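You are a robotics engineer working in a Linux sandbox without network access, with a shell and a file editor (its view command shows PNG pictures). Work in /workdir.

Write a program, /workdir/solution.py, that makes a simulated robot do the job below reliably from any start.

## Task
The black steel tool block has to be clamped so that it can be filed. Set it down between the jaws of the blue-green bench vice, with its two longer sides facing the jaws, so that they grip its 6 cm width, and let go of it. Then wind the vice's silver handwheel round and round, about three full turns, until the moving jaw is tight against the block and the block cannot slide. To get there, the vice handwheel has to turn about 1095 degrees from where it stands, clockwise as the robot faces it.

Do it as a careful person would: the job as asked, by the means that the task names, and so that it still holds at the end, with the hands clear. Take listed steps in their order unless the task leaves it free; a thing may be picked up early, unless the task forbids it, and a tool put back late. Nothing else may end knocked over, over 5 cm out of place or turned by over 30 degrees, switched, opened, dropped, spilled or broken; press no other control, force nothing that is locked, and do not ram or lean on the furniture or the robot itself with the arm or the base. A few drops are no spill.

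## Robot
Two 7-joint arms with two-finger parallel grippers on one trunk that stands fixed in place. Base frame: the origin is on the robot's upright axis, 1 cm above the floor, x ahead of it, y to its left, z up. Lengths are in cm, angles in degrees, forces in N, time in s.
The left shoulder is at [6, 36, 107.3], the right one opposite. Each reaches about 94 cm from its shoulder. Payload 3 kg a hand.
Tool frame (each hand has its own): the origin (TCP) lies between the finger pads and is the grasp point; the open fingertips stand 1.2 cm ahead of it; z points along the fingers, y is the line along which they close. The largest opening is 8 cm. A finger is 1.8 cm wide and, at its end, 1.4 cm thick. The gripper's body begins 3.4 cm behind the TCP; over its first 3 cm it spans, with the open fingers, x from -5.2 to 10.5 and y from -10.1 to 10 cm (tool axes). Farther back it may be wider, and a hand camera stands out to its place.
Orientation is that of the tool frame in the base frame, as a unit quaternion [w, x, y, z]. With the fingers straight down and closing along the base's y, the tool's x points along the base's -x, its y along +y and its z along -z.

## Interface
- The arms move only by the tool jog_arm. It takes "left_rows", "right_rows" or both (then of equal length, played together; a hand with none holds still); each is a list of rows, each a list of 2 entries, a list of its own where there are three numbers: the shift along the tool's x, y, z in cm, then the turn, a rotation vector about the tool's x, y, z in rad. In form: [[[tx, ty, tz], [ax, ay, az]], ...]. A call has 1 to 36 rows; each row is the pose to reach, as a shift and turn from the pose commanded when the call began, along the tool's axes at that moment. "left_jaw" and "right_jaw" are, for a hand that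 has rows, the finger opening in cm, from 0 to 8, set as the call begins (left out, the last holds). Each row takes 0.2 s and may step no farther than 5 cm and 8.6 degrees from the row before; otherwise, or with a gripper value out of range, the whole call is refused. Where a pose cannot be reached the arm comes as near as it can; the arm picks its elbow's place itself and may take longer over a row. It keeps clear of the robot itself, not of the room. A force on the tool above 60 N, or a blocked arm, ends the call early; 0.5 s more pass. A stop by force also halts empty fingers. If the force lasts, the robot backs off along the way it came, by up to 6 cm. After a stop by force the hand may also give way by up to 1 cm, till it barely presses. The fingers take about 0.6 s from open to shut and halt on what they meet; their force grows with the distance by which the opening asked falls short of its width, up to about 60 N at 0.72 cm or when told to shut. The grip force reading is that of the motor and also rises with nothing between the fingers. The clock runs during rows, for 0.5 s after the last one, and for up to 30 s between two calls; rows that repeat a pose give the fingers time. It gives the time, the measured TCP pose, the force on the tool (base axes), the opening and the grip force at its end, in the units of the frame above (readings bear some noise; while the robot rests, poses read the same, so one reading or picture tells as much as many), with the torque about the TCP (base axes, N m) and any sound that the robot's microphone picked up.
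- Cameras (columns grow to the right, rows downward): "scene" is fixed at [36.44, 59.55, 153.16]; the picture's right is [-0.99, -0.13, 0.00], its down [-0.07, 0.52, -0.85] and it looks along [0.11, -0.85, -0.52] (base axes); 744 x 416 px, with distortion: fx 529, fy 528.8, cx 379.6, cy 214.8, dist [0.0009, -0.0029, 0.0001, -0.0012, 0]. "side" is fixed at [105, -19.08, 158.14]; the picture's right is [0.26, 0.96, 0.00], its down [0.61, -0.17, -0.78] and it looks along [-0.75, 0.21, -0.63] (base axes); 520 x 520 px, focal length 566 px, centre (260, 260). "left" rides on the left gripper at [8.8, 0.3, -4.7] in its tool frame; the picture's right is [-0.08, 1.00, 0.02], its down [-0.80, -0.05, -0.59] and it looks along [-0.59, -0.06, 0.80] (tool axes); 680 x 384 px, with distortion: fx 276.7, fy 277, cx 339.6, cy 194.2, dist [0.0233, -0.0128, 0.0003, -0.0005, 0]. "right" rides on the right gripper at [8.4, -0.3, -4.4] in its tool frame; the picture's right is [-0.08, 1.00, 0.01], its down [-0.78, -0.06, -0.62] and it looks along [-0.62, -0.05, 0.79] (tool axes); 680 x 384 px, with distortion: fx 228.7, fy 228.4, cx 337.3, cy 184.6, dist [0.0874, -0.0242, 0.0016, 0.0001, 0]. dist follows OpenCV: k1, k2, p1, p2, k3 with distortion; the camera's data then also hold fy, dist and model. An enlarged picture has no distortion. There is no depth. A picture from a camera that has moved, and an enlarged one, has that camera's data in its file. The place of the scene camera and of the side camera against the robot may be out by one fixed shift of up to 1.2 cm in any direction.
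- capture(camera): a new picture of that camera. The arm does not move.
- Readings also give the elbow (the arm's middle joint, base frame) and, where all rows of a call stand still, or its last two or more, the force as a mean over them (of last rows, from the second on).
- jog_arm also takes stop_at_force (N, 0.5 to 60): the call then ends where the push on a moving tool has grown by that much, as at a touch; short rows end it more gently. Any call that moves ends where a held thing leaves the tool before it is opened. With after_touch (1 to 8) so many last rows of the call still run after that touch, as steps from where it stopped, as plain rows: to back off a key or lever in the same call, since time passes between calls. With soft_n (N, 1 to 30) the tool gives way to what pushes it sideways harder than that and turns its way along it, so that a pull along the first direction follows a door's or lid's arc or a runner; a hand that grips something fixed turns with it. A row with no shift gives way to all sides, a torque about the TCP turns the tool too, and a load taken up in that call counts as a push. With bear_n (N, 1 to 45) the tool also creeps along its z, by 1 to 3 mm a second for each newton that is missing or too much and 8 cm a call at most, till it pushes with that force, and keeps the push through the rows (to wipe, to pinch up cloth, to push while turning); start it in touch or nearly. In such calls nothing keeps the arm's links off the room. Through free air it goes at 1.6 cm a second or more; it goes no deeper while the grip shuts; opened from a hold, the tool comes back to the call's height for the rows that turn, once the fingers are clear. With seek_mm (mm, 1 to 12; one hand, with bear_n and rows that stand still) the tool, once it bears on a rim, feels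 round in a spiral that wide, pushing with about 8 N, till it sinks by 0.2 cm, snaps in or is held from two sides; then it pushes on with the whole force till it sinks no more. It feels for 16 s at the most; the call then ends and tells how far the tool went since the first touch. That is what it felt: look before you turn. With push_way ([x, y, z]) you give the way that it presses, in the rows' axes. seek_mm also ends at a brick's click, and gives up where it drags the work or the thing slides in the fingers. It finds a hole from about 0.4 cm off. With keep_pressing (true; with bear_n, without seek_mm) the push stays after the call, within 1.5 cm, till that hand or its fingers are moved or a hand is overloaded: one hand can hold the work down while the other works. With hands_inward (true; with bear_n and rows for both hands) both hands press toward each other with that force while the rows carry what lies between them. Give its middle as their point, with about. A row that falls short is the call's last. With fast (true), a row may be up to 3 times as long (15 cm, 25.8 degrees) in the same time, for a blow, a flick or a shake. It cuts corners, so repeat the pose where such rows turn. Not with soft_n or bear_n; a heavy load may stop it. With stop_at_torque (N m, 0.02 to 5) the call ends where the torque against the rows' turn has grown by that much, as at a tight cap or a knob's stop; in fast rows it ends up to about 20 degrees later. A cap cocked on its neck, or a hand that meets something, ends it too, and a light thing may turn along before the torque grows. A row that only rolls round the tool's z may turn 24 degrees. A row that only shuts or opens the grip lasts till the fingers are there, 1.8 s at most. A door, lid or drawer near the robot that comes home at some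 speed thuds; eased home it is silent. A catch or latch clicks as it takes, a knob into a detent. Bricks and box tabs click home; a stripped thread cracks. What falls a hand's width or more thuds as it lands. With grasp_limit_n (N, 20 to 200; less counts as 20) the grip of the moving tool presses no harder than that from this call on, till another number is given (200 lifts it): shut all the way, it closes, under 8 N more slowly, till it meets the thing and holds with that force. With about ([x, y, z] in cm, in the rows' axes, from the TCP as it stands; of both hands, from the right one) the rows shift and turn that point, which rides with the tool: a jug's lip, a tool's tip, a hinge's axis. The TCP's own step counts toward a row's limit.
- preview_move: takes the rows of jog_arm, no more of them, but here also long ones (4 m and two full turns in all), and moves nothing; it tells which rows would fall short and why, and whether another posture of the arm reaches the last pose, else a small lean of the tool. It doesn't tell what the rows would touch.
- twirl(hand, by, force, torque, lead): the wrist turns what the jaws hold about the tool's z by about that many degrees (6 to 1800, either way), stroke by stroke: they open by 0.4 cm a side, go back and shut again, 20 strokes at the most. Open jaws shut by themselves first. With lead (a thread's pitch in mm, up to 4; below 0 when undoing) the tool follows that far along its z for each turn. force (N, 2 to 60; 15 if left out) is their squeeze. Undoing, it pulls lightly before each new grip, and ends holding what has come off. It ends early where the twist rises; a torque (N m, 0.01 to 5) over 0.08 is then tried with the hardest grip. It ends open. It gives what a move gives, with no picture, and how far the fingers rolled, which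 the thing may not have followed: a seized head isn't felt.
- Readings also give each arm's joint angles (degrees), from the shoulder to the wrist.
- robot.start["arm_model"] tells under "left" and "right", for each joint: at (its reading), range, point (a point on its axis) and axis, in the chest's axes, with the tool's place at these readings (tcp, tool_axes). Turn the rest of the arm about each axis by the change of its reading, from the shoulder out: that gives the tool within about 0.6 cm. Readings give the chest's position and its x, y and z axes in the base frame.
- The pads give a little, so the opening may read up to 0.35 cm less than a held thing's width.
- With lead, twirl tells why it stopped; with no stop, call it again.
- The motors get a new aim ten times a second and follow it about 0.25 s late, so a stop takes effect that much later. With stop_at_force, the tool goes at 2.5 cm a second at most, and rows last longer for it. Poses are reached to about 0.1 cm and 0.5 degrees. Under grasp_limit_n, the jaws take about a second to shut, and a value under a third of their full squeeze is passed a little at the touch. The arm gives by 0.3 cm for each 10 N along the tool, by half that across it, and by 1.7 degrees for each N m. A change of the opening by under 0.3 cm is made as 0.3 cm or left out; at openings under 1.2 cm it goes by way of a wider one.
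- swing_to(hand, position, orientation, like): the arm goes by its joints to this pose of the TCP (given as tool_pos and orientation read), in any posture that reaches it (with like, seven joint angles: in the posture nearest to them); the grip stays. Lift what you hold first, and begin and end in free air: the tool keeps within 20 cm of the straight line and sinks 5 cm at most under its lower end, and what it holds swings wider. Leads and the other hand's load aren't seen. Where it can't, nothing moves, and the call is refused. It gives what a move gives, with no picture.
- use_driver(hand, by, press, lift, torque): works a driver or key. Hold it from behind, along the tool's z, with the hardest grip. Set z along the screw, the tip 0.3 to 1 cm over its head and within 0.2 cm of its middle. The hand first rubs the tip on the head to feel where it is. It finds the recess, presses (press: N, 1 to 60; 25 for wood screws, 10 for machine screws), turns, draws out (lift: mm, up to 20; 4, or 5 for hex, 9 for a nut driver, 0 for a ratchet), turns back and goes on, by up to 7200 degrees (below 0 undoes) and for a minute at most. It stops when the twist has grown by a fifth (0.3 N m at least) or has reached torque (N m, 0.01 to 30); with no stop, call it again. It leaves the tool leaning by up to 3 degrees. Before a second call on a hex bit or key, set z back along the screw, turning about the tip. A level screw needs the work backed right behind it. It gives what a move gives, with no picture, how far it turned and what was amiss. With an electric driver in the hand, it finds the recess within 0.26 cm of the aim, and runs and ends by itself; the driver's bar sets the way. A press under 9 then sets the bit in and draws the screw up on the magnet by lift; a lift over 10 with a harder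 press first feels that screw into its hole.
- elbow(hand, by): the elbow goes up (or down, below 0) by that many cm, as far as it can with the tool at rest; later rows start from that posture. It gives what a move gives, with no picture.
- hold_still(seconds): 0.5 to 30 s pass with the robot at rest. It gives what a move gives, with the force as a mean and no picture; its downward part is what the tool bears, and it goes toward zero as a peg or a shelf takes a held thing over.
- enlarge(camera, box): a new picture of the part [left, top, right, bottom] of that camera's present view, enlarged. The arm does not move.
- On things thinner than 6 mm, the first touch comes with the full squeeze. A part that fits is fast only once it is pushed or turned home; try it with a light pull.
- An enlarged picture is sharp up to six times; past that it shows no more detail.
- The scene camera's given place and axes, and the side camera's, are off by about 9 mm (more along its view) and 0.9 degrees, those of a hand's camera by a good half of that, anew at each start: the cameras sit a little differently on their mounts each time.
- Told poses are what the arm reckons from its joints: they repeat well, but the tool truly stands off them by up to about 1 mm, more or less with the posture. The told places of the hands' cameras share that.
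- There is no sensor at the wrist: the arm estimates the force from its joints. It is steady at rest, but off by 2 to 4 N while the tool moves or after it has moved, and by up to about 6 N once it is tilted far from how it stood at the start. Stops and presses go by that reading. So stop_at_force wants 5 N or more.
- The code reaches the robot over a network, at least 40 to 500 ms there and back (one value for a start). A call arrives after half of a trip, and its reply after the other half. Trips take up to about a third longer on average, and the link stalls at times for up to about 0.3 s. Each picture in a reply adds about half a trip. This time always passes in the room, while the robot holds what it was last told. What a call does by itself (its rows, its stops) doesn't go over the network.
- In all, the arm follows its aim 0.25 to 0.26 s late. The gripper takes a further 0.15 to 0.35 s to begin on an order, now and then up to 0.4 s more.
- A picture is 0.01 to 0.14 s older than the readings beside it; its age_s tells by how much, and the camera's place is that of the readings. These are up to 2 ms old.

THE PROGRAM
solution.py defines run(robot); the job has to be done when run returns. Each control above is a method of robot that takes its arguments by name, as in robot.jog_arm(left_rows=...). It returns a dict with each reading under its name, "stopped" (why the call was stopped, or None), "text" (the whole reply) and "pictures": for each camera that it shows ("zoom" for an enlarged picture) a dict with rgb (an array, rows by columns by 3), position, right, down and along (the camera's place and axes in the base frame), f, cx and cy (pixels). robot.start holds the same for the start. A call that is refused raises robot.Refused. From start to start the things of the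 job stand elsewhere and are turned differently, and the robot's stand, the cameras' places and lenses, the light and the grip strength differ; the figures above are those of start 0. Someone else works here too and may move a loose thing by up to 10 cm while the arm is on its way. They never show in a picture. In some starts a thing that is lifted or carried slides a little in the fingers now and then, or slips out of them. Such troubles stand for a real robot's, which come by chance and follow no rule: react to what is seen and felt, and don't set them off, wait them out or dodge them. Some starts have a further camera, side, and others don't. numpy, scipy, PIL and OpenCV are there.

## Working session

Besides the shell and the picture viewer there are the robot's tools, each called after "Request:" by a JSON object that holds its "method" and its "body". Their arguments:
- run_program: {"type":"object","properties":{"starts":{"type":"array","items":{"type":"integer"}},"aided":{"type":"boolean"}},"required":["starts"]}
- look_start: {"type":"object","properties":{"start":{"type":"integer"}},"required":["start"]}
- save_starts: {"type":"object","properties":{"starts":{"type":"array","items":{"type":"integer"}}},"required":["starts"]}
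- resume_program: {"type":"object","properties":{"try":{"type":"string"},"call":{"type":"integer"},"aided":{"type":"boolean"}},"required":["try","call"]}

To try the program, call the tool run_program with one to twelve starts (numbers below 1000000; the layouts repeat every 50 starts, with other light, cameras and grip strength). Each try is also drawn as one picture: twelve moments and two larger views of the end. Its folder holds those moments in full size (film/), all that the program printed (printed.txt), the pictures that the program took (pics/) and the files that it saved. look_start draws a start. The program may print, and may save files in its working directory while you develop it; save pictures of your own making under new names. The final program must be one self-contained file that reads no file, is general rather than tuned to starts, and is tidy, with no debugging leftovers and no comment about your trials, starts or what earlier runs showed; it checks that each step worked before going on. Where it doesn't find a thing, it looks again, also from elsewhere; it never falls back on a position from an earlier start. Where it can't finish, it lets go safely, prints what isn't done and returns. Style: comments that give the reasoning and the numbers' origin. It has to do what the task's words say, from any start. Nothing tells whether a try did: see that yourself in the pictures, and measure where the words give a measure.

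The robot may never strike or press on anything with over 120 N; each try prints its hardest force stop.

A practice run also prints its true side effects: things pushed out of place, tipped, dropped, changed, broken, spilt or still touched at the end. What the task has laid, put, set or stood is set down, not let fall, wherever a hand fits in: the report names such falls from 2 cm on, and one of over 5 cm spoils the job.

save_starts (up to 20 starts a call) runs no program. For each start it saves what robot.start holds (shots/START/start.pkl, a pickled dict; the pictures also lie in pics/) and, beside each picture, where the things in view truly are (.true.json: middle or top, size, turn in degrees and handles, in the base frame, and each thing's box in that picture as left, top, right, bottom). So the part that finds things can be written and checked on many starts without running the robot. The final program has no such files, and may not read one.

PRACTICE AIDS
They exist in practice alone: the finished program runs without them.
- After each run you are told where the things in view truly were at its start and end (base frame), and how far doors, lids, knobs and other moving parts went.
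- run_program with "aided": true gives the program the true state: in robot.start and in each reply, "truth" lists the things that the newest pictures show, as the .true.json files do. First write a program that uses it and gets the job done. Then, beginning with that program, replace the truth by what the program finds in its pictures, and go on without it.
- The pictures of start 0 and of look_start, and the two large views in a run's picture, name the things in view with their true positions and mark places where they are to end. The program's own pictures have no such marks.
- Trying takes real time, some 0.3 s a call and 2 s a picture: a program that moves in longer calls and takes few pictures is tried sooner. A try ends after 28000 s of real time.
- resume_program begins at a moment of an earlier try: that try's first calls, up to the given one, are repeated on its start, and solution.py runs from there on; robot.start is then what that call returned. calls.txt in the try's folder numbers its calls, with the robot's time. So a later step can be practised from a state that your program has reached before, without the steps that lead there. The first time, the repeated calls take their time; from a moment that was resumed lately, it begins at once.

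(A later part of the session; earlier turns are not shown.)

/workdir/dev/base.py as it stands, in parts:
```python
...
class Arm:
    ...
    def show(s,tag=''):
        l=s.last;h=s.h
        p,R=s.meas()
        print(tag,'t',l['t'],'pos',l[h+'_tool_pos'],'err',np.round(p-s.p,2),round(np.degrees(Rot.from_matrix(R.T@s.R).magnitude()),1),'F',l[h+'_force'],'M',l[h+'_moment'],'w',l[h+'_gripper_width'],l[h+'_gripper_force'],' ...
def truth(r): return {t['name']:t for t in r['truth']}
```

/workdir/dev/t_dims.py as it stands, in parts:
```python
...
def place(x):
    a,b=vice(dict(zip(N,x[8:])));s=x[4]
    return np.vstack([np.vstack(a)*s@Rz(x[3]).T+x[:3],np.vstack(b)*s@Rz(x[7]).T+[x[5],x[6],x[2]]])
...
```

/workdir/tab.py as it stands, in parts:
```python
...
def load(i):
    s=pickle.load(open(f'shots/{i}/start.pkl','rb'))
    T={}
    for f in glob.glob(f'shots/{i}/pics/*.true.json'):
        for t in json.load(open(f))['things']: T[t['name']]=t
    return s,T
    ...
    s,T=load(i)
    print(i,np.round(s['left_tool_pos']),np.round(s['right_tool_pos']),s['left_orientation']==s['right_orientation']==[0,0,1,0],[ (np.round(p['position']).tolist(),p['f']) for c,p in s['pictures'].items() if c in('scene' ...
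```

View /tmp/a.png

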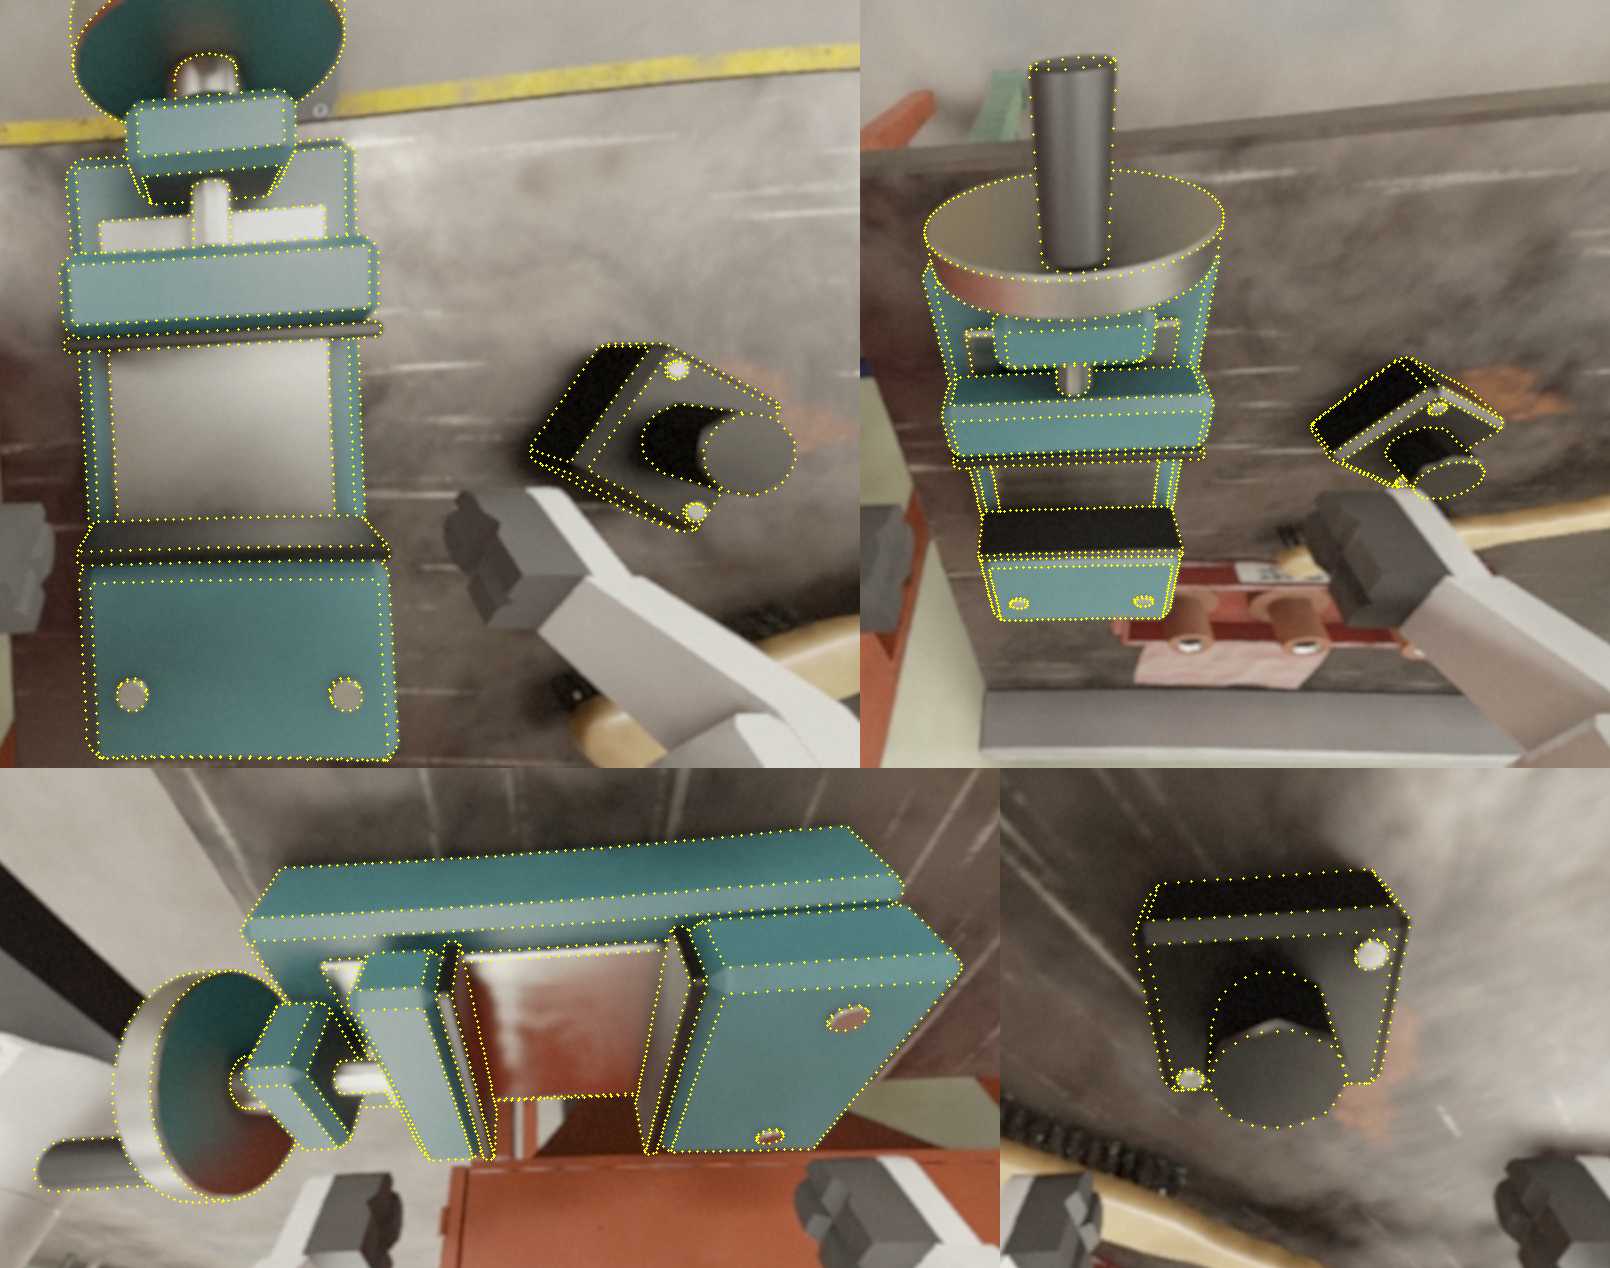

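```bash
cd /workdir; mkdir -p src; cat > src/a_geom.py <<'E'
"""Set the black tool block between the jaws of the bench vice and wind the vice tight.

The vice and the block are found by fitting small solid models to the pictures. The same fit
finds how each camera sits on its mount, which is what makes it good to a millimetre or two.
The robot may stand askew, so arms and hand directions are chosen with a model of the arms.
Lengths are in cm, angles in degrees, forces in N. A pose is (position, rotation matrix).
"""
import itertools

import cv2
import numpy as np
from scipy import ndimage
from scipy.spatial import ConvexHull
from scipy.spatial.transform import Rotation

UP = np.array([0.0, 0.0, 1.0])
DOWN = np.diag([-1.0, 1.0, -1.0])  # fingers down, closing along y, camera toward the robot


class GiveUp(Exception):
    """The job cannot be finished; the message says why."""


# ------------------------------------------------------------------ geometry

def turn(vector):
    """Rotation matrix (or a stack of them) for a rotation vector in degrees."""
    return Rotation.from_rotvec(np.radians(vector)).as_matrix()


def turn_vector(matrix):
    return np.degrees(Rotation.from_matrix(matrix).as_rotvec())


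def rot_x(angle):
    return turn([angle, 0, 0])


def rot_y(angle):
    return turn([0, angle, 0])


def rot_z(angle):
    return turn([0, 0, angle])


def wrap(angle, period=360):
    return (angle + period / 2) % period - period / 2


def bearing(vector):
    return np.degrees(np.arctan2(vector[1], vector[0]))


def length(vectors):
    return np.linalg.norm(vectors, axis=-1)


def grid(*axes):
    """Every combination of the given coordinates, one per row."""
    return np.stack(np.meshgrid(*axes, indexing="ij"), -1).reshape(-1, len(axes)).astype(float)


def box_distance(points, low, high):
    """Signed distance from points to an axis-parallel box."""
    beyond = np.maximum(np.subtract(low, points), np.subtract(points, high))
    return length(np.maximum(beyond, 0)) + np.minimum(beyond.max(-1), 0)


def box(low, high, chamfer=0.0):
    """Corners of a box with chamfered edges."""
    middle, half = np.add(low, high) / 2, np.subtract(high, low) / 2
    signs = grid((-1, 1), (-1, 1), (-1, 1))
    corners = [middle + signs * (half - chamfer * (1 - axis)) for axis in np.eye(3)]
    return np.vstack(corners if chamfer else corners[:1])


def prism(start, end, radius, sides):
    """Corners of a prism whose axis runs along x or z, with one corner toward y."""
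    axis = np.subtract(end, start) / length(np.subtract(end, start))
    ring = turn(np.outer(np.arange(sides) * 360 / sides, axis)) @ [0, radius, 0]
    return np.vstack([ring + start, ring + end])


class Shape:
    """A union of convex solids, each given as (corners, marked).

    A marked solid has the look that sets the thing off from its surroundings: a high value in
    the map of a View that `cue` names. Only the wiring of faces and edges is kept here; the
    methods take the corners where they stand now.
    """

    def __init__(self, cue, solids):
        self.cue = cue
        self.corners = np.vstack([points for points, _ in solids])
        self.solid = np.repeat(np.arange(len(solids)), [len(points) for points, _ in solids])
        self.marked = np.array([int(marked) for _, marked in solids] + [0])  # last: no solid
        faces, edges, self.first_faces = [], [], []
        for index, (points, _) in enumerate(solids):
            offset = np.searchsorted(self.solid, index)
            hull = ConvexHull(points)
            planes = hull.equations
            # The hull comes as triangles; those in one plane make one face.
            leader = np.argmax(np.abs(planes[:, None] - planes).max(-1) < 1e-6, 1)
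            leaders, face = np.unique(leader, return_inverse=True)
            face = face + len(faces)
            self.first_faces.append(len(faces))
            for k in leaders:
                a, b, c = points[hull.simplices[k]]
                outward = np.cross(b - a, c - a) @ planes[k, :3] > 0
                faces.append(hull.simplices[k][::1 if outward else -1] + offset)
            for k, corner in itertools.product(range(len(face)), range(3)):
                other = face[hull.neighbors[k, corner]]
                if face[k] < other:
                    edges.append([*np.delete(hull.simplices[k], corner) + offset, face[k], other])
        self.faces, self.edges = np.array(faces), np.array(edges)

    def planes(self, corners):
        a, b, c = corners[self.faces].transpose(1, 0, 2)
        normals = np.cross(b - a, c - a)
        normals /= length(normals)[:, None]
        return normals, np.sum(normals * a, 1)

    def cast(self, corners, eye, points):
        """For rays from the eye through the points: how far along each first meets a solid
        (1 is at the point), and which solid that is (-1 for none)."""
        normals, offsets = self.planes(corners)
        slope = (points - eye) @ normals.T + 1e-12
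        along = (offsets - normals @ eye) / slope
        enter = np.maximum.reduceat(np.where(slope < 0, along, 0), self.first_faces, 1)
        leave = np.minimum.reduceat(np.where(slope > 0, along, np.inf), self.first_faces, 1)
        enter[enter > leave - 1e-4] = np.inf
        return enter.min(1), np.where(np.isfinite(enter.min(1)), enter.argmin(1), -1)

    def edge_samples(self, corners, eye):
        """Points every 4 mm on the outlines and sharp creases that show from the eye, each as
        its edge's two corners and its share of the way between them."""
        normals, offsets = self.planes(corners)
        facing = (normals @ eye > offsets)[self.edges[:, 2:]].sum(1)
        sharp = np.sum(normals[self.edges[:, 2]] * normals[self.edges[:, 3]], 1) < 0.75
        edges = self.edges[(facing == 1) | ((facing == 2) & sharp)]
        counts = np.ceil(length(corners[edges[:, 0]] - corners[edges[:, 1]]) / 0.4).astype(int)
        share = np.concatenate([(np.arange(n) + 0.5) / n for n in counts])[:, None]
        a, b = np.repeat(edges[:, :2], counts, 0).T
        shown = self.cast(corners, eye, between(corners, a, b, share))[0] > 0.998
        return a[shown], b[shown], share[shown]


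def between(corners, a, b, share):
    return corners[a] + share * (corners[b] - corners[a])


# ------------------------------------------------------------------ the things
# Sizes were measured by triangulation in close pictures, for a block 6 cm wide. The whole
# workplace comes up to 8 % larger or smaller, so one scale is fitted along with the vice.

# Vice frame: origin on the bench under the middle of the open gap, x along the screw and away
# from the handwheel, z up.
BED, JAW_TOP, HALF_GAP, SCREW_HEIGHT = 5.6, 8.8, 3.9, 7.3
WHEEL_FACE, PEG_END, PEG_RADIUS, CRANK = -15.55, -20.1, 1.0, 3.6
PITCH = 0.6  # the task's three turns close the gap from 7.8 to 6 cm
VICE = Shape("teal", [
    (prism((PEG_END, 0, SCREW_HEIGHT), (WHEEL_FACE, 0, SCREW_HEIGHT), PEG_RADIUS, 16), False),
    (box((-7.7, -6, 5.8), (-4.4, 6, JAW_TOP), 0.5), True),  # moving jaw
    (box((-4.4, -5.9, 5.7), (-HALF_GAP, 5.9, 8.7)), False),  # its black plate
    (box((4.4, -6, 5), (12.3, 6, JAW_TOP), 0.6), True),  # fixed jaw
    (box((HALF_GAP, -5.9, 5.7), (4.4, 5.9, 8.7)), False),  # its black plate
    (box((-12.7, -6.5, 0), (12.3, 6.5, 5), 0.6), True),  # base
    (box((-9.6, -4.8, 5), (4.2, 4.8, BED)), False),  # steel bed
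    (box((-12.7, -3, 5), (-10.15, 3, 9.5), 0.5), True),  # the screw's bearing
    (prism((WHEEL_FACE, 0, SCREW_HEIGHT), (-14.3, 0, SCREW_HEIGHT), 5, 32), False),  # wheel
    (prism((-14.3, 0, SCREW_HEIGHT), (-12.7, 0, SCREW_HEIGHT), 1.2, 12), False),  # hub
    (prism((-10.15, 0, SCREW_HEIGHT), (-5, 0, SCREW_HEIGHT), 0.75, 12), False),  # screw
    (prism((9.3, 4, JAW_TOP), (9.3, 4, 8.95), 0.6, 12), False),  # two bolt heads
    (prism((9.3, -4, JAW_TOP), (9.3, -4, 8.95), 0.6, 12), False),
])
PEG_CORNERS, SLIDING_CORNERS = VICE.solid == 0, np.isin(VICE.solid, (1, 2))

# What an arm has to stay out of, as boxes in the vice frame; the vice is bolted to the bench.
ROOM = [
    ((-12.7, -6.5, 0), (12.3, 6.5, BED)),  # vice base
    ((-7.7, -6, 0), (12.3, 6, JAW_TOP)),  # jaws
    ((-14.3, -3, 0), (-7.7, 3, 9.5)),  # bearing and screw
    ((WHEEL_FACE, -5, 2.3), (-14.3, 5, 12.3)),  # handwheel
    ((-14, -13, -95), (50, 150, 0)),  # bench
    ((-13, 6.5, 0), (50, 150, 4.2)),  # the layer in which hand tools lie on it
    ((8, 42, 0), (50, 95, 30)),  # wire wheel machine
    ((-12, -100, -95), (60, -21.5, 47)),  # blast cabinet
]

# Block frame: origin in the middle of its foot, x along the longer sides. A ten-sided boss
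# stands on the body, and two bright pins lie on one diagonal.
HALF_LENGTH, HALF_WIDTH, BODY_TOP, BOSS_TOP, BOSS_RADIUS = 3.5, 3.0, 3.5, 6.0, 1.7
PINS = np.array([[2.5, 2.0, 3.65], [-2.5, -2.0, 3.65]])
BLOCK = Shape("dark", [
    (box((-HALF_LENGTH, -HALF_WIDTH, 0), (HALF_LENGTH, HALF_WIDTH, BODY_TOP), 0.4), True),
    (prism((0, 0, BODY_TOP), (0, 0, BOSS_TOP), BOSS_RADIUS, 10), True),
    *[(prism(pin - 0.15 * UP, pin, 0.4, 12), False) for pin in PINS],
])


class Vice:
    """Where the vice stands, from the values x, y, z, yaw and scale."""

    def __init__(self, values):
        self.values = np.array(values, float)
        self.origin, self.yaw, self.scale = self.values[:3], self.values[3], self.values[4]
        self.axes = rot_z(self.yaw)

    def at(self, local):
        return self.origin + self.scale * np.asarray(local, float) @ self.axes.T

    def local(self, points):
        return (points - self.origin) @ self.axes / self.scale

    def corners(self, wheel=0.0, travel=0.0):
        """The model with the peg `wheel` degrees clockwise from the top and the jaw moved in."""
        local = VICE.corners.copy()
        local[PEG_CORNERS] += rot_x(wheel) @ (CRANK * UP)
        local[SLIDING_CORNERS, 0] += travel
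        return self.at(local)

    def room_distance(self, points):
        local = self.local(points)
        return self.scale * np.min([box_distance(local, *limits) for limits in ROOM], 0)


def block_corners(pose, scale):
    return pose[0] + scale * BLOCK.corners @ pose[1].T


E
cat > src/b_see.py <<'E'
# ------------------------------------------------------------------ seeing

HANDS = ("left", "right")
# How far a camera may sit off its told place (cm) and axes (degrees), as the interface states.
HAND_MOUNT, FIXED_MOUNT = [0.4] * 3 + [0.4] * 3, [0.8] * 3 + [0.7] * 3


def tool_pose(reply, hand):
    w, x, y, z = reply[hand + "_orientation"]
    return np.array(reply[hand + "_tool_pos"], float), Rotation.from_quat([x, y, z, w]).as_matrix()


def pick(image, pixels):
    """Bilinear samples of an image at an array of (column, row); 0 outside it."""
    where = [pixels[..., 1], pixels[..., 0]]
    return ndimage.map_coordinates(image, where, order=1, output=np.float32)


class View:
    """One picture, the maps made from it, and its camera.

    `mount` is the camera's mounting error (shift and turn in its own axes). All views of one
    camera share that array, and fits refine it in place.
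    """

    def __init__(self, camera, picture, mount, reply):
        self.camera, self.mount = camera, mount
        self.place = np.array(picture["position"], float)
        self.axes = np.array([picture["right"], picture["down"], picture["along"]], float).T
        self.focal = np.array([picture["f"], picture.get("fy", picture["f"])])
        self.centre = np.array([picture["cx"], picture["cy"]])
        self.distortion = picture.get("dist", np.zeros(5))
        rgb = cv2.GaussianBlur(np.asarray(picture["rgb"], np.float32), (0, 0), 0.7)
        self.colour = np.sqrt(rgb + 10).transpose(2, 0, 1)  # the root evens out the grain
        self.dark = -np.log(rgb.mean(2) + 12)  # in logs, contrast doesn't depend on the light
        self.teal = self.teal_map(cv2.GaussianBlur(rgb, (0, 0), 1.0))
        self.free = np.zeros(rgb.shape[:2], np.uint8)  # 1 where neither border nor finger is
        self.free[4:-4, 4:-4] = 1
        if camera in HANDS:
            position, axes = tool_pose(reply, camera)
            # A finger's tip and root with 0.6 cm all round, for the mounting error.
            finger = np.vstack([box((-1.5, -0.6, -1.2), (1.5, 2, 1.8)),
                                box((-1.7, -0.3, -5), (1.7, 3.4, -3))])
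            finger[:, 1] += reply[camera + "_gripper_width"] / 2
            for side in (1, -1):
                pixels = self.project(position + (finger * [1, side, 1]) @ axes.T)
                cv2.fillConvexPoly(self.free, cv2.convexHull(pixels.astype(np.int32)), 0)

    @staticmethod
    def teal_map(rgb):
        """0 to 1: green and blue about equal, and both well over red."""
        logs = np.log(rgb + 8)
        tint = logs - logs.mean(2, keepdims=True)
        greyish = (length(tint) < 0.22) & (rgb.mean(2) > 50)
        if greyish.any():  # floor, wall and robot are grey: their tint is the camera's cast
            logs = logs - np.median(tint[greyish], 0)
        red, green, blue = logs.transpose(2, 0, 1)
        strength = (green + blue) / 2 - red
        hue = (blue - green) / np.maximum(strength, 0.05)  # green paint < -0.5, blue paint > 0.7
        return np.clip(strength / 0.2 - 0.3, 0, 1) * np.clip(3 - 5 * np.abs(hue - 0.05), 0, 1)

    @property
    def eye(self):
        return self.place + self.axes @ self.mount[:3]

    def project(self, points):
        seen = (points - self.eye) @ (self.axes @ turn(self.mount[3:]))
        depth = np.maximum(seen[..., 2], 1e-3)
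        x, y = seen[..., 0] / depth, seen[..., 1] / depth
        x, y = np.clip(x, -5, 5), np.clip(y, -5, 5)
        r2 = np.minimum(x * x + y * y, 3)  # beyond the picture the lens formula folds back
        k1, k2, p1, p2, k3 = self.distortion
        gain = 1 + r2 * (k1 + r2 * (k2 + r2 * k3))
        bent = [x * gain + 2 * p1 * x * y + p2 * (r2 + 2 * x * x),
                y * gain + 2 * p2 * x * y + p1 * (r2 + 2 * y * y)]
        return np.stack(bent, -1) * self.focal + self.centre

    def sample(self, image, points):
        """The map's values where the points show, and whether they are in free view."""
        pixels = self.project(points)
        return pick(image, pixels), pick(self.free, pixels) > 0.5


class Matches:
    """For points on a model's edges, the picture's edge within `reach` pixels across each.

    With a long reach only the borders of the marked solids are sought, with their sign, since
    those can't be mixed up. With a short one, any edge of any colour counts.
    """

    def __init__(self, view, shape, corners, reach):
        a, b, share = shape.edge_samples(corners, view.eye)
        points, along = between(corners, a, b, share), corners[b] - corners[a]
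        pixels = view.project(points)
        tangent = view.project(points + 0.01 * along) - pixels
        tangent /= length(tangent)[:, None] + 1e-12
        normal = tangent[:, ::-1] * [1, -1]
        steps = np.arange(-reach - 1, reach + 1.01, 0.5)
        line = pixels[:, None] + steps[:, None] * normal[:, None]
        band = np.array([line + k * tangent[:, None] for k in (-1, 0, 1)])
        usable = pick(view.free, pixels) > 0.5
        if reach > 3:
            across = np.cross(along, points - view.eye)  # the 3-D way of `normal`
            across *= 0.1 / length(across)[:, None]
            ahead, behind = (shape.marked[shape.cast(corners, view.eye, points + way)[1]]
                             for way in (across, -across))
            profile = pick(getattr(view, shape.cue), band).mean(0)
            # Times 4 brings the cue's steps to the size of the colour's.
            slope = 4 * (profile[:, 2:] - profile[:, :-2]) * (ahead - behind)[:, None]
            usable &= ahead != behind
        else:
            profile = np.stack([pick(channel, band).mean(0) for channel in view.colour], -1)
            slope = length(profile[:, 2:] - profile[:, :-2])
        before, middle, after, steps = slope[:, :-2], slope[:, 1:-1], slope[:, 2:], steps[2:-2]
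        merit = middle * (middle > before) * (middle >= after) * np.exp(-1.5 * (steps / reach) ** 2)
        best = np.arange(len(merit)), merit.argmax(1)
        bend = np.minimum(before[best] - 2 * middle[best] + after[best], -1e-6)
        offset = steps[best[1]] + 0.25 * (before[best] - after[best]) / bend  # parabola's peak
        found = usable & (merit[best] > 0.12)  # weaker steps are grain
        self.sought = usable.sum()
        self.where = a[found], b[found], share[found]
        self.target = (pixels + offset[:, None] * normal)[found]
        self.normal, self.weight = normal[found], np.minimum(middle[best] / 0.6, 1)[found]
        self.view = view

    def misses(self, corners):
        """How many pixels each model point lies off its edge."""
        pixels = self.view.project(between(corners, *self.where))
        return np.sum((pixels - self.target) * self.normal, 1)


def fit(views, shape, corners_of, guess, spread, reaches, calibrate=False):
    """Refine the values `guess` (uncertain by `spread`) until corners_of(values) lies on the
    views' edges. With `calibrate`, the cameras' mounting errors are refined too."""
    mounts = {view.camera: view.mount for view in views} if calibrate else {}
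    count = len(guess)
    state = np.concatenate([guess, *mounts.values()])
    prior = np.concatenate([guess, np.zeros(6 * len(mounts))])
    unit = np.concatenate([spread, *[HAND_MOUNT if c in HANDS else FIXED_MOUNT for c in mounts]])

    def adopt(values):
        for mount, error in zip(mounts.values(), values[count:].reshape(-1, 6)):
            mount[:] = error
        return corners_of(values[:count])

    def misses(matches, values):
        corners = adopt(values)
        return np.concatenate([m.misses(corners) for m in matches])

    for reach in reaches:
        matches = [Matches(view, shape, adopt(state), reach) for view in views]
        miss = misses(matches, state)
        slopes = np.array([misses(matches, state + 1e-3 * d) - miss for d in np.diag(unit)]) / 1e-3
        strength = np.concatenate([m.weight for m in matches])
        step = np.zeros(len(state))
        for _ in range(6):  # least squares, reweighted so that wrong matches lose their say
            weight = strength / (1 + ((miss + step @ slopes) / (0.3 * reach)) ** 2) / reach
            step = -np.linalg.solve(slopes * weight @ slopes.T + np.eye(len(state)),
                                    slopes @ (weight * miss) + (state - prior) / unit)
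        state = state + step * unit
    adopt(state)
    return state[:count]


def agreement(views, shape, corners):
    """The share of the model's visible edges that the pictures show within a pixel."""
    matches = [Matches(view, shape, corners, 3) for view in views]
    hits = sum(np.sum(np.abs(m.misses(corners)) < 1) for m in matches)
    return hits / max(sum(m.sought for m in matches), 30)


def fit_vice(views, vice, reaches, wheel=0.0):
    values = fit(views, VICE, lambda v: Vice(v).corners(wheel), vice.values,
                 [2, 2, 2, 5, 0.03], reaches, calibrate=True)
    return Vice(values)


def find_vice(views):
    """Search all that the arms can reach for the vice's pattern of blue-green; None if absent."""
    low, size = np.array([-10, -110, 62]), (130, 220, 60)
    cells = grid(*map(np.arange, size))
    votes = np.zeros(len(cells))
    for view in views:
        teal, free = view.sample(cv2.GaussianBlur(view.teal, (0, 0), 2), cells + low)
        votes += (teal - 0.3) * free  # a hand may hide it, so "not teal" counts for less
    votes = votes.reshape(size)
    # Teal: the tops of both jaws and of the bearing, and the base's flanks. Not teal: the gap,
    # where bed and plates show, and the air all round.
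    pattern = [(grid((6, 8.5, 11), (-4.5, -1.5, 1.5, 4.5), [JAW_TOP]), 1),
               (grid([-6], (-5, -2.5, 0, 2.5, 5), [JAW_TOP]), 1),
               (grid([-11.4], (-2, 0, 2), [9.5]), 0.5),
               (grid((-11, -6, 0, 6, 11), (-6, 6), [4]), 0.5),
               (grid((-1.5, 0, 1.5), (-3, 0, 3), [7.5]), -1),
               (grid((-12, -6, 0, 6, 12), (-11, 11), [6]), -1),
               (grid((-19, 17), (-6, 0, 6), [6]), -1)]
    seeds = cells[np.argsort(ndimage.uniform_filter(votes, (5, 5, 1)).ravel())[-6000:]]
    guesses = []
    for yaw in range(-90, 91, 6):  # the handwheel faces the robot, more or less
        origins = seeds - rot_z(yaw) @ [8.5, 0, JAW_TOP]  # a seed stands for the fixed jaw's top
        score = 0
        for points, weight in pattern:
            where = (origins[:, None] + points @ rot_z(yaw).T).transpose(2, 0, 1)
            score = score + weight * ndimage.map_coordinates(votes, where, order=0).mean(1)
        guesses.append((score.max(), *(origins[score.argmax()] + low), yaw, 1.0))
    for _, *values in sorted(guesses, reverse=True)[:3]:
        vice = fit_vice(views, Vice(values), (20, 16, 12, 9, 6, 4, 3, 2))
        if sum(agreement([view], VICE, vice.corners()) > VICE_SEEN for view in views) >= 2:
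            return vice
        for view in views:
            view.mount[:] = 0
    return None


def pin_places(view, vice, floor):
    """The likeliest places of a block's pin, were the block standing at the height `floor` of
    the vice frame: small spots that are brighter than everything right round them."""
    xs, ys = np.arange(-22, 32, 0.15), np.arange(-14, 52, 0.15)  # the bench within reach
    points = vice.at(grid(xs, ys, [floor + PINS[0, 2]]))
    dark, free = (a.reshape(len(xs), -1) for a in view.sample(view.dark, points))
    dark = cv2.GaussianBlur(dark, (0, 0), 1)
    ring = np.abs(length(grid(range(-6, 7), range(-6, 7))).reshape(13, 13) - 5) < 0.5  # 0.75 cm
    spot = (cv2.erode(dark, ring.astype(np.uint8)) - dark) * free
    peaks = np.flatnonzero((spot == cv2.dilate(spot, np.ones((9, 9)))) & (spot > 0.1))
    return points[peaks[np.argsort(-spot.ravel()[peaks])[:12]]]


def block_likeness(view, feet, axes, scale):
    """How much the view looks like an upright block at each of the poses: about 1 if so, 0 or
    less if not. Pins must be bright, the body evenly dark, and the outline darker inside."""
    def sample(local):
        return view.sample(view.dark, feet[:, None] + scale * local @ axes.transpose(0, 2, 1))

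    eye = np.einsum("nij,ni->nj", axes, view.eye - feet) / scale
    inside = grid(np.linspace(-2.8, 2.8, 5), np.linspace(-2.3, 2.3, 5), (0.6, BODY_TOP))
    body, free = sample(inside[length(inside[:, None] - PINS).min(1) > 1])
    shade = np.quantile(body, 0.15, axis=1)
    sight = eye[:, None] - PINS
    at_boss_top = PINS + sight * (BOSS_TOP - PINS[0, 2]) / sight[..., 2:]
    behind_boss = np.minimum(length(at_boss_top[..., :2]),
                             length((at_boss_top + PINS)[..., :2] / 2)) < BOSS_RADIUS + 0.2
    pins, shown = sample(PINS)
    pins = np.where(shown & ~behind_boss, np.clip((shade[:, None] - pins) / 0.35 - 1, -1, 1), 0.3)
    outline = 0
    for way, half, side in (((1, 0, 0), HALF_LENGTH, (0, 2.2, 0)), ((0, 1, 0), HALF_WIDTH, (2.7, 0, 0))):
        for out in (np.array(way), -np.array(way)):
            # A side that faces the camera ends at its foot, any other at its top.
            height = np.where(eye @ out > half, 0.3, BODY_TOP - 0.3)[:, None, None]
            edge = half * out + np.outer(np.linspace(-1, 1, 5), side) + height * UP
            step = sample(edge - 0.35 * out)[0] - sample(edge + 0.35 * out)[0]
            outline = outline + np.clip(step / 0.3, -0.5, 1).mean(1) / 4
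    black = np.clip((shade - np.median(view.dark)) / 0.5, -2, 1)
    return (0.45 * pins.mean(1) + 0.35 * outline + 0.2 * black) * (free.mean(1) > 0.7)


def spot_block(views, vice):
    """The best pose for an upright block on the bench or in the vice, and its likeness."""
    best = None, 0.0
    for floor in (0, BED):
        pins = np.vstack([pin_places(view, vice, floor) for view in views])
        axes = np.tile(turn(np.outer(np.arange(0, 360, 4), UP)), (len(pins), 1, 1))
        feet = np.repeat(pins, 90, 0) - vice.scale * axes @ PINS[0]
        on_vice = np.all(np.abs(vice.local(feet)[:, :2]) < ((2, 6) if floor else (15, 9)), 1)
        feet, axes = feet[on_vice == bool(floor)], axes[on_vice == bool(floor)]
        if len(feet):
            likeness = [block_likeness(view, feet, axes, vice.scale) for view in views]
            score = length(np.maximum(likeness, 0).T)  # a view in which it is hidden has no veto
            if score.max() > best[1]:
                best = (feet[score.argmax()], axes[score.argmax()]), score.max()
    return best


VICE_SEEN = 0.5

E
cat > dev/t_see.py <<'E'
import sys,time;sys.path.insert(0,'.')
from tab import load
exec(open('src/a_geom.py').read()+open('src/b_see.py').read())
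cams=sys.argv[1].split(',')
for i in (map(int,sys.argv[2:]) if sys.argv[2:] else range(40)):
    s,T=load(i);j=T['vice jaws'];b=T['tool block']
    sc=np.linalg.norm((np.array(j['top'])-T['vice handwheel']['handles'][0])[:2])/18.35
    tv=np.r_[j['top'][:2],b['foot_top_z'][0],j['yaw']+90,sc]
    t=time.time();views=[View(c,p,np.zeros(6),s) for c,p in s['pictures'].items() if c in cams]
    v=find_vice(views)
    if v is None: print(i,'NONE');continue
    t1=time.time();pose,sco=spot_block(views,v)
    print(i,(v.values-tv).round(2),[round(float(agreement([w],VICE,v.corners())),2) for w in views],'B',(pose[0]-b['centre'])[:2].round(1),round(wrap(bearing(pose[1][:,0])-b['yaw'],180)),round(sco,2),[round(float(block_likeness(w,pose[0][None],pose[1][None],v.scale)[0]),1) for w in views],round(t1-t),round(time.time()-t1))
E
export OMP_NUM_THREADS=1 OPENBLAS_NUM_THREADS=1; python3 dev/t_see.py scene,left,right > /tmp/o2.txt 2>&1 & python3 dev/t_see.py scene,left,right,side > /tmp/o1.txt 2>&1; wait; cat /tmp/o2.txt; grep -c NONE /tmp/o1.txt
```

```text
0 [-0.29 -0.11  0.2  -0.34 -0.01] [0.83, 0.72, 0.84] B [-0.3 -0.4] 0 1.61 [0.9, 0.9, 1.0] 2 0
1 [ 0.67  0.09 -0.82 -0.17  0.02] [0.81, 0.77, 0.77] B [0.5 0.3] 3 1.59 [0.9, 0.8, 1.0] 1 0
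2 [-0.66 -0.14  0.69  0.26 -0.01] [0.82, 0.78, 0.79] B [-0.6 -0.4] -2 1.17 [0.8, 0.0, 0.8] 1 0
3 [-0.06 -0.11  0.83  0.3  -0.01] [0.83, 0.83, 0.79] B [-0.1 -0.4] -1 1.47 [0.8, 0.9, 0.8] 1 0
4 [-0.88 -0.43  1.56  0.26 -0.01] [0.83, 0.77, 0.77] B [-0.7 -0.7] 1 1.42 [0.7, 0.9, 0.8] 1 0
5 [ 0.6  -0.07 -1.05  0.49  0.03] [0.81, 0.81, 0.82] B [0.6 0.5] -1 1.64 [1.0, 0.9, 1.0] 1 0
6 [ 0.3  -0.3  -0.57 -0.56 -0.  ] [0.8, 0.79, 0.79] B [ 0.3 -0.4] 2 1.58 [0.9, 0.9, 1.0] 1 0
7 [ 0.36  0.28 -0.11 -0.33 -0.01] [0.8, 0.84, 0.0] B [ 0.4 -0.1] 2 1.51 [0.8, 1.0, 0.9] 2 0
8 [ 0.49 -0.04 -0.84 -0.03  0.01] [0.86, 0.73, 0.79] B [ 0.5 -0.1] 2 1.43 [0.9, 0.8, 0.8] 1 0
9 [-0.24 -0.34  0.17  0.27  0.01] [0.81, 0.72, 0.8] B [-0.2 -0.3] 3 1.44 [0.8, 0.8, 0.9] 1 0
10 [ 0.37 -0.09 -0.35  0.18 -0.  ] [0.79, 0.76, 0.81] B [ 0.4 -0.2] -1 1.53 [1.0, 0.7, 0.9] 1 0
11 [-0.69  0.02  0.94 -0.42 -0.01] [0.85, 0.76, 0.76] B [-0.6 -0.2] 0 1.52 [0.9, 0.8, 0.9] 2 0
12 [-0.15 -0.13  0.33 -0.1  -0.01] [0.82, 0.82, 0.79] B [-0.2 -0.4] -4 1.49 [0.8, 0.8, 1.0] 1 0
13 [-0.18 -0.16  0.2   0.34 -0.01] [0.81, 0.8, 0.78] B [-0.2 -0.3] 1 1.51 [0.9, 0.8, 0.9] 1 0
14 [ 0.47 -0.79 -1.45 -0.72  0.02] [0.82, 0.77, 0.81] B [ 0.3 -0.4] -1 1.53 [1.0, 0.7, 0.9] 2 0
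15 [ 0.31 -0.33 -0.06  0.13  0.  ] [0.79, 0.75, 0.82] B [ 0.1 -0.3] 2 1.63 [1.0, 0.9, 0.9] 2 0
16 [-0.04  0.34  0.5   0.08  0.  ] [0.82, 0.71, 0.79] B [-0.1  0.2] -3 1.53 [1.0, 0.9, 0.8] 2 0
17 [ 0.17 -0.38 -0.28  0.13  0.01] [0.84, 0.79, 0.9] B [ 0.3 -0.4] 1 1.26 [0.8, 0.8, 0.6] 1 0
18 [ 0.51 -0.16 -0.36 -0.17  0.02] [0.8, 0.75, 0.8] B [0.5 0.1] 2 1.27 [0.8, 0.3, 0.9] 1 0
19 [ 0.33 -0.27 -0.34 -0.17  0.01] [0.78, 0.83, 0.79] B [ 0.4 -0.2] -2 1.27 [0.9, -0.1, 0.9] 1 0
20 [-0.03 -0.12  0.48  0.21 -0.01] [0.84, 0.65, 0.89] B [ 0.1 -0.4] -3 1.21 [0.8, 0.9, 0.0] 2 0
21 [-0.1  -0.05 -0.02  0.53  0.02] [0.83, 0.8, 0.83] B [-0.3  0.2] -1 1.51 [0.9, 0.8, 0.9] 1 0
22 [ 0.11 -0.08 -0.01  0.61 -0.01] [0.81, 0.74, 0.79] B [ 0.3 -0.3] 5 1.47 [0.8, 0.8, 1.0] 1 0
23 [-0.13  0.39 -0.06  0.39 -0.  ] [0.8, 0.78, 0.8] B [-0.1  0.5] 2 1.54 [1.0, 0.8, 0.9] 1 0
24 [-0.13 -0.2   0.2  -0.43 -0.01] [0.81, 0.69, 0.79] B [-0.  -0.4] -2 1.53 [1.0, 0.9, 0.7] 1 0
25 [-0.48 -0.15  0.3  -0.67  0.01] [0.76, 0.77, 0.78] B [-0.4 -0.1] 0 1.58 [0.9, 0.9, 0.9] 1 0
26 [0.1  0.04 0.24 0.17 0.01] [0.76, 0.79, 0.85] B [0.1 0.1] -1 1.64 [0.9, 0.9, 1.0] 1 0
27 [ 0.22 -0.47 -0.39 -0.03  0.01] [0.76, 0.82, 0.79] B [-0.  -0.1] 0 1.59 [1.0, 0.8, 1.0] 1 0
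28 [-0.1  -0.18  0.25 -0.05  0.  ] [0.84, 0.77, 0.83] B [-0.  -0.3] -2 1.5 [0.7, 0.9, 1.0] 1 0
29 [ 0.74 -0.43 -1.18 -0.51  0.02] [0.81, 0.79, 0.88] B [ 0.7 -0.4] -1 1.32 [1.0, 0.7, 0.6] 1 0
30 [-0.08 -0.55 -0.06  0.04  0.01] [0.78, 0.74, 0.88] B [-0.1 -0.6] 4 1.36 [0.9, 0.8, 0.6] 1 0
31 [-0.21 -0.03  0.43  0.4  -0.01] [0.83, 0.73, 0.79] B [-0.1 -0.2] 1 1.31 [0.5, 0.8, 0.9] 1 0
32 [ 0.14 -0.23 -0.55 -0.34  0.  ] [0.83, 0.79, 0.81] B [ 0.  -0.4] 0 1.4 [0.9, 0.6, 0.9] 1 0
33 [-0.38  0.03  0.32 -0.18 -0.  ] [0.78, 0.76, 0.78] B [-0.5 -0.1] 2 1.38 [0.7, 0.7, 1.0] 1 0
34 [-0.1  -0.39 -0.66  0.4   0.02] [0.76, 0.76, 0.86] B [-0.1 -0.1] -1 1.56 [1.0, 0.7, 1.0] 1 0
35 [-0.56 -0.07  0.13  0.59  0.  ] [0.8, 0.74, 0.8] B [-0.7  0.1] 1 1.36 [0.9, 0.6, 0.8] 1 0
36 [-0.09 -0.26 -0.27 -0.22  0.01] [0.86, 0.78, 0.8] B [-0.1 -0.1] -2 1.38 [0.9, 0.6, 0.8] 1 0
37 [-0.85 -0.69  0.91  0.06 -0.03] [0.8, 0.77, 0.79] B [-0.6 -1. ] 0 1.52 [0.9, 0.8, 0.9] 1 0
38 [-0.16  0.09  0.32  0.2  -0.01] [0.81, 0.84, 0.81] B [-0.3  0. ] -2 1.52 [0.9, 0.7, 1.0] 1 0
39 [-0.05 -0.27  0.87  0.06 -0.02] [0.72, 0.69, 0.84] B [-0.  -0.6] -1 1.5 [0.9, 0.8, 0.9] 1 0
0
```

```bash
cd /workdir; python3 - <<'E'
s=open('src/a_geom.py').read()
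s=s.replace('''    """Where the vice stands, from the values x, y, z, yaw and scale."""
''','''    """The vice as it stands, from the values x, y, z, yaw, scale, wheel (the peg's angle,
    clockwise from the top) and travel (how far the moving jaw is in)."""
''')
s=s.replace('''        self.origin, self.yaw, self.scale = self.values[:3], self.values[3], self.values[4]
''','''        self.origin = self.values[:3]
        self.yaw, self.scale, self.wheel, self.travel = self.values[3:]
''')
s=s.replace('''    def corners(self, wheel=0.0, travel=0.0):
        """The model with the peg `wheel` degrees clockwise from the top and the jaw moved in."""
''','''    def wound(self, wheel, travel):
        return Vice([*self.values[:5], wheel, travel])

    def corners(self):
''').replace("rot_x(wheel) @ (CRANK","rot_x(self.wheel) @ (CRANK").replace("0] += travel","0] += self.travel")
s=s.replace('''class GiveUp(Exception):
    """The job cannot be finished; the message says why."""
''','''class Setback(Exception):
    """A step did not work; the message says what was seen or felt."""
''')
open('src/a_geom.py','w').write(s)
s=open('src/b_see.py').read()
s=s.replace('''    def __init__(self, view, shape, corners, reach):
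''','''    def __init__(self, view, shape, corners, reach, part=None):
''').replace('''        usable = pick(view.free, pixels) > 0.5
''','''        usable = pick(view.free, pixels) > 0.5
        if part is not None:
            usable &= part[a]
''')
s=s.replace('''def agreement(views, shape, corners):
    """The share of the model's visible edges that the pictures show within a pixel."""
    matches = [Matches(view, shape, corners, 3) for view in views]''','''def agreement(views, shape, corners, part=None):
    """The share of the model's visible edges (or those of a part, given as a mask of corners)
    that the pictures show within a pixel."""
    matches = [Matches(view, shape, corners, 3, part) for view in views]''')
s=s.replace('''def fit_vice(views, vice, reaches, wheel=0.0):
    values = fit(views, VICE, lambda v: Vice(v).corners(wheel), vice.values,
                 [2, 2, 2, 5, 0.03], reaches, calibrate=True)
    return Vice(values)
''','''def fit_vice(views, vice, reaches):
    return Vice(fit(views, VICE, lambda values: Vice(values).corners(), vice.values,
                    [2, 2, 2, 5, 0.03, 2, 0.05], reaches, calibrate=True))


def read_wheel_and_jaw(views, vice):
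    """Try every angle of the peg and every place of the moving jaw against the pictures."""
    def best(options, part):
        return max(options, key=lambda v: agreement(views, VICE, v.corners(), part))

    vice = best([vice.wound(a, vice.travel) for a in range(-180, 180, 2)], PEG_CORNERS)
    return best([vice.wound(vice.wheel, t) for t in np.arange(-1.5, 2.5, 0.05)], SLIDING_CORNERS)
''')
s=s.replace("yaw, 1.0))","yaw, 1, 0, 0))")
s=s.replace('''VICE_SEEN = 0.5
''','''def fit_block(views, pose, scale, spread, reaches):
    """Refine a block's pose. `spread` says how far it may shift, and turn about its boss, along
    the base's axes."""
    boss = scale * (BODY_TOP + BOSS_TOP) / 2 * UP

    def moved(change):
        axes = turn(change[3:]) @ pose[1]
        return pose[0] + change[:3] + (pose[1] - axes) @ boss, axes

    return moved(fit(views, BLOCK, lambda change: block_corners(moved(change), scale),
                     np.zeros(6), spread, reaches))


def block_shows(view, pose, scale):
    return block_likeness(view, pose[0][None], pose[1][None], scale)[0] > BLOCK_SEEN

''')
s=s.replace('''

def tool_pose''','''VICE_SEEN = 0.5  # agreement: about 0.8 for the vice, about 0.3 by chance
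BLOCK_SEEN = 0.5  # likeness: 0.7 to 1 for the block in free view


def tool_pose''')
open('src/b_see.py','w').write(s)
E
cat > src/c_arm.py <<'E'
# ------------------------------------------------------------------ the arms

# Points on the hand in the tool frame: the body, the lump on its -x side, the camera on its
# stalk, and the outsides of the fingers as they stand open round the boss.
HAND = np.vstack([grid((-2.5, 0, 2.5), np.linspace(-10.1, 10.1, 11), (-3.4, -7, -10.5)),
                  grid([-5.2], (-2.5, 0, 2.5), (-3.4, -7.5)),
                  grid((7, 11.5), (-2, 2), (-3.4, -8)),
                  grid([0], (-4.4, 4.4), [-0.5]), grid([0], (-5.5, 5.5), [-2.5])])
# Balls (place in the tool frame, radius) round the wrist and the hand.
WRIST_BALLS = np.array([(0, 0, -25, 5.5), (0, 0, -18, 5), (0, 0, -12, 5), (0, 7, -7, 3.5),
                        (0, -7, -7, 3.5), (9, 0, -6, 2.5)])
SHELF = (-21, -50, 0), (14.5, 50, 74)  # the trunk's shelf, which carries the arms
COLUMN_RADIUS = 7.5  # of an arm between the shelf and its shoulder


def rotate(matrices, vectors):
    return np.einsum("...ij,...j->...i", matrices, vectors)


def angle_about(axis, a, b):
    """The turn about the axis that takes a toward b."""
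    return np.degrees(np.arctan2(np.cross(a, b) @ axis, np.sum(a * b, -1) - (a @ axis) * (b @ axis)))


def two_turns(outer, inner, a, b, branch):
    """Turns about two axes, square to each other, that take a to b, and whether they exist."""
    along_outer, along_inner = b @ outer, a @ inner
    rest = np.sum(a * a, -1) - along_outer ** 2 - along_inner ** 2
    halfway = (np.outer(along_outer, outer) + np.outer(along_inner, inner)
               + np.outer(branch * np.sqrt(np.abs(rest)), np.cross(outer, inner)))
    return angle_about(outer, halfway, b), angle_about(inner, a, halfway), rest >= 0


def hand_axes(yaw, pitch):
    """The hand pointing down, leant about its closing line (above 0 the camera rises), then
    turned about the upright."""
    return rot_z(yaw) @ rot_y(pitch) @ DOWN


def hand_clearance(pose, vice):
    """The least distance from the hand and wrist to the room."""
    position, axes = pose
    wrist = vice.room_distance(position + WRIST_BALLS[:3, :3] @ axes.T) - WRIST_BALLS[:3, 3]
    return min(vice.room_distance(position + HAND @ axes.T).min(), wrist.min())


def raised(pose, height):
    return pose[0] + height * UP, pose[1]


def backed(pose, distance):
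    return pose[0] - distance * pose[1][:, 2], pose[1]


class Linkage:
    """One arm's joints, from robot.start["arm_model"]: which postures reach a pose, how easily."""

    def __init__(self, start, hand):
        model = start["arm_model"][hand]
        chest, origin = np.array(start["chest axes"]), np.array(start["chest position"])
        self.rest = np.array(model["at"])
        self.low, self.high = np.array(model["range"]).T
        self.points = origin + np.array(model["point"]) @ chest
        self.axes = np.array(model["axis"]) @ chest
        self.axes /= length(self.axes)[:, None]
        self.tcp = origin + np.array(model["tcp"]) @ chest
        self.tool = (np.array(model["tool_axes"]) @ chest).T
        self.shoulder = self.points[0]

    def postures(self, pose):
        """All postures that reach the pose, with the last joint in steps of 4 degrees. That
        joint fixes the wrist; the wrist's distance gives the elbow, and the rest follows."""
        def spin(joint, angles):
            return turn(np.outer(angles, self.axes[joint]))

        last, wrist_branch, shoulder_branch = grid(
            np.arange(self.low[6] + 2, self.high[6], 4), (1, -1), (1, -1)).T
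        shoulder, elbow, wrist, flange = self.points[[0, 3, 4, 6]]
        d7 = last - self.rest[6]
        whole = pose[1] @ self.tool.T
        six = whole @ spin(6, -d7)
        goal = pose[0] + whole @ (flange - self.tcp) + six @ (wrist - flange)
        upper, fore = length(shoulder - elbow), length(wrist - elbow)
        cosine = (upper ** 2 + fore ** 2 - length(goal - shoulder) ** 2) / (2 * upper * fore)
        bend = angle_about(self.axes[3], shoulder - elbow, wrist - elbow)
        d4 = np.sign(bend) * np.degrees(np.arccos(np.clip(cosine, -1, 1))) - bend
        d5, d6, wrist_ok = two_turns(
            self.axes[4], self.axes[5], rotate(six.transpose(0, 2, 1), shoulder - goal),
            (shoulder - elbow) @ spin(3, d4) + elbow - wrist, wrist_branch)
        three = six @ spin(5, -d6) @ spin(4, -d5) @ spin(3, -d4)
        d1, d2, shoulder_ok = two_turns(
            self.axes[0], self.axes[1], np.tile(self.axes[2], (len(d7), 1)), three @ self.axes[2],
            shoulder_branch)
        d3 = angle_about(self.axes[2], self.axes[3],
                         spin(1, -d2) @ spin(0, -d1) @ three @ self.axes[3])
        middle = (self.low + self.high) / 2
        joints = middle + wrap(self.rest + np.c_[d1, d2, d3, d4, d5, d6, d7] - middle)
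        in_range = np.all((joints > self.low) & (joints < self.high), 1)
        return joints[(np.abs(cosine) < 1) & wrist_ok & shoulder_ok & in_range]

    def balls(self, joints):
        """Centres (per posture) and radii of balls that cover the arm; five for the elbow and
        forearm, then WRIST_BALLS."""
        forearm = (self.points[3] - self.points[4]) @ self.axes[4] * self.axes[4]
        centres = np.vstack([self.points[3], self.points[4] + np.outer((0.9, 0.6, 0.3, 0), forearm),
                             self.tcp + WRIST_BALLS[:, :3] @ self.tool.T])
        centres = np.tile(centres, (len(joints), 1, 1))
        for joint in range(6, -1, -1):
            spin = turn(np.outer(joints[:, joint] - self.rest[joint], self.axes[joint]))
            moved = centres[:, 5 if joint > 3 else 0:]
            moved[:] = self.points[joint] + rotate(spin[:, None], moved - self.points[joint])
        return centres, np.r_[7.5, 6.5, 6.5, 7, 7, WRIST_BALLS[:, 3]]

    def ease(self, pose, vice):
        """How easily the pose is held (1 with room to spare in every way, 0 only just, below 0
        not at all), and in which posture."""
        joints = self.postures(pose)
        if not len(joints):
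            return -1.0, self.rest
        centres, radii = self.balls(joints)
        own = [box_distance(centres, *SHELF)]
        for shoulder in (self.shoulder, self.shoulder * [1, -1, 1]):
            own.append(box_distance(centres, shoulder * [1, 1, 0], shoulder) - COLUMN_RADIUS)
        spare = [np.minimum(joints - self.low, self.high - joints).min(1) / 25,
                 (joints[:, 3] - 27) / 30,  # the elbow's offsets make 27 degrees the full stretch
                 (np.min(own, 0) - radii).min(1) / 5,
                 (vice.room_distance(centres[:, :5]) - radii[:5]).min(1) / 8]
        # Straight moves from the usual elbow-up posture don't lead to much rolled links.
        rolled = np.abs(joints[:, [2, 4]]) / 100
        ease = np.minimum(np.min(spare, 0), 1) * (1 - 0.1 * np.sum(rolled ** 3, 1))
        return ease.max(), joints[ease.argmax()]


class Arm:
    """Moves one hand through poses in the base frame."""

    def __init__(self, robot, hand):
        self.robot, self.hand = robot, hand
        self.side = 1 if hand == "left" else -1
        self.linkage = Linkage(robot.start, hand)
        self.reply = robot.start
        self.pose = self.measured  # the commanded pose, which rows are reckoned from
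        self.calibrated = False
        picture = robot.start["pictures"][hand]
        self.camera = (picture["position"] - self.pose[0]) @ self.pose[1]
        # A line of sight a little over the picture's middle, clear of the fingers.
        self.sight = (np.array(picture["along"]) - 0.15 * np.array(picture["down"])) @ self.pose[1]

    @property
    def measured(self):
        return tool_pose(self.reply, self.hand)

    def reading(self, name):
        return np.array(self.reply[f"{self.hand}_{name}"])

    def rows(self, poses):
        position, axes = self.pose
        return {self.hand + "_rows": [[((p - position) @ axes).tolist(),
                                       np.radians(turn_vector(axes.T @ r)).tolist()] for p, r in poses]}

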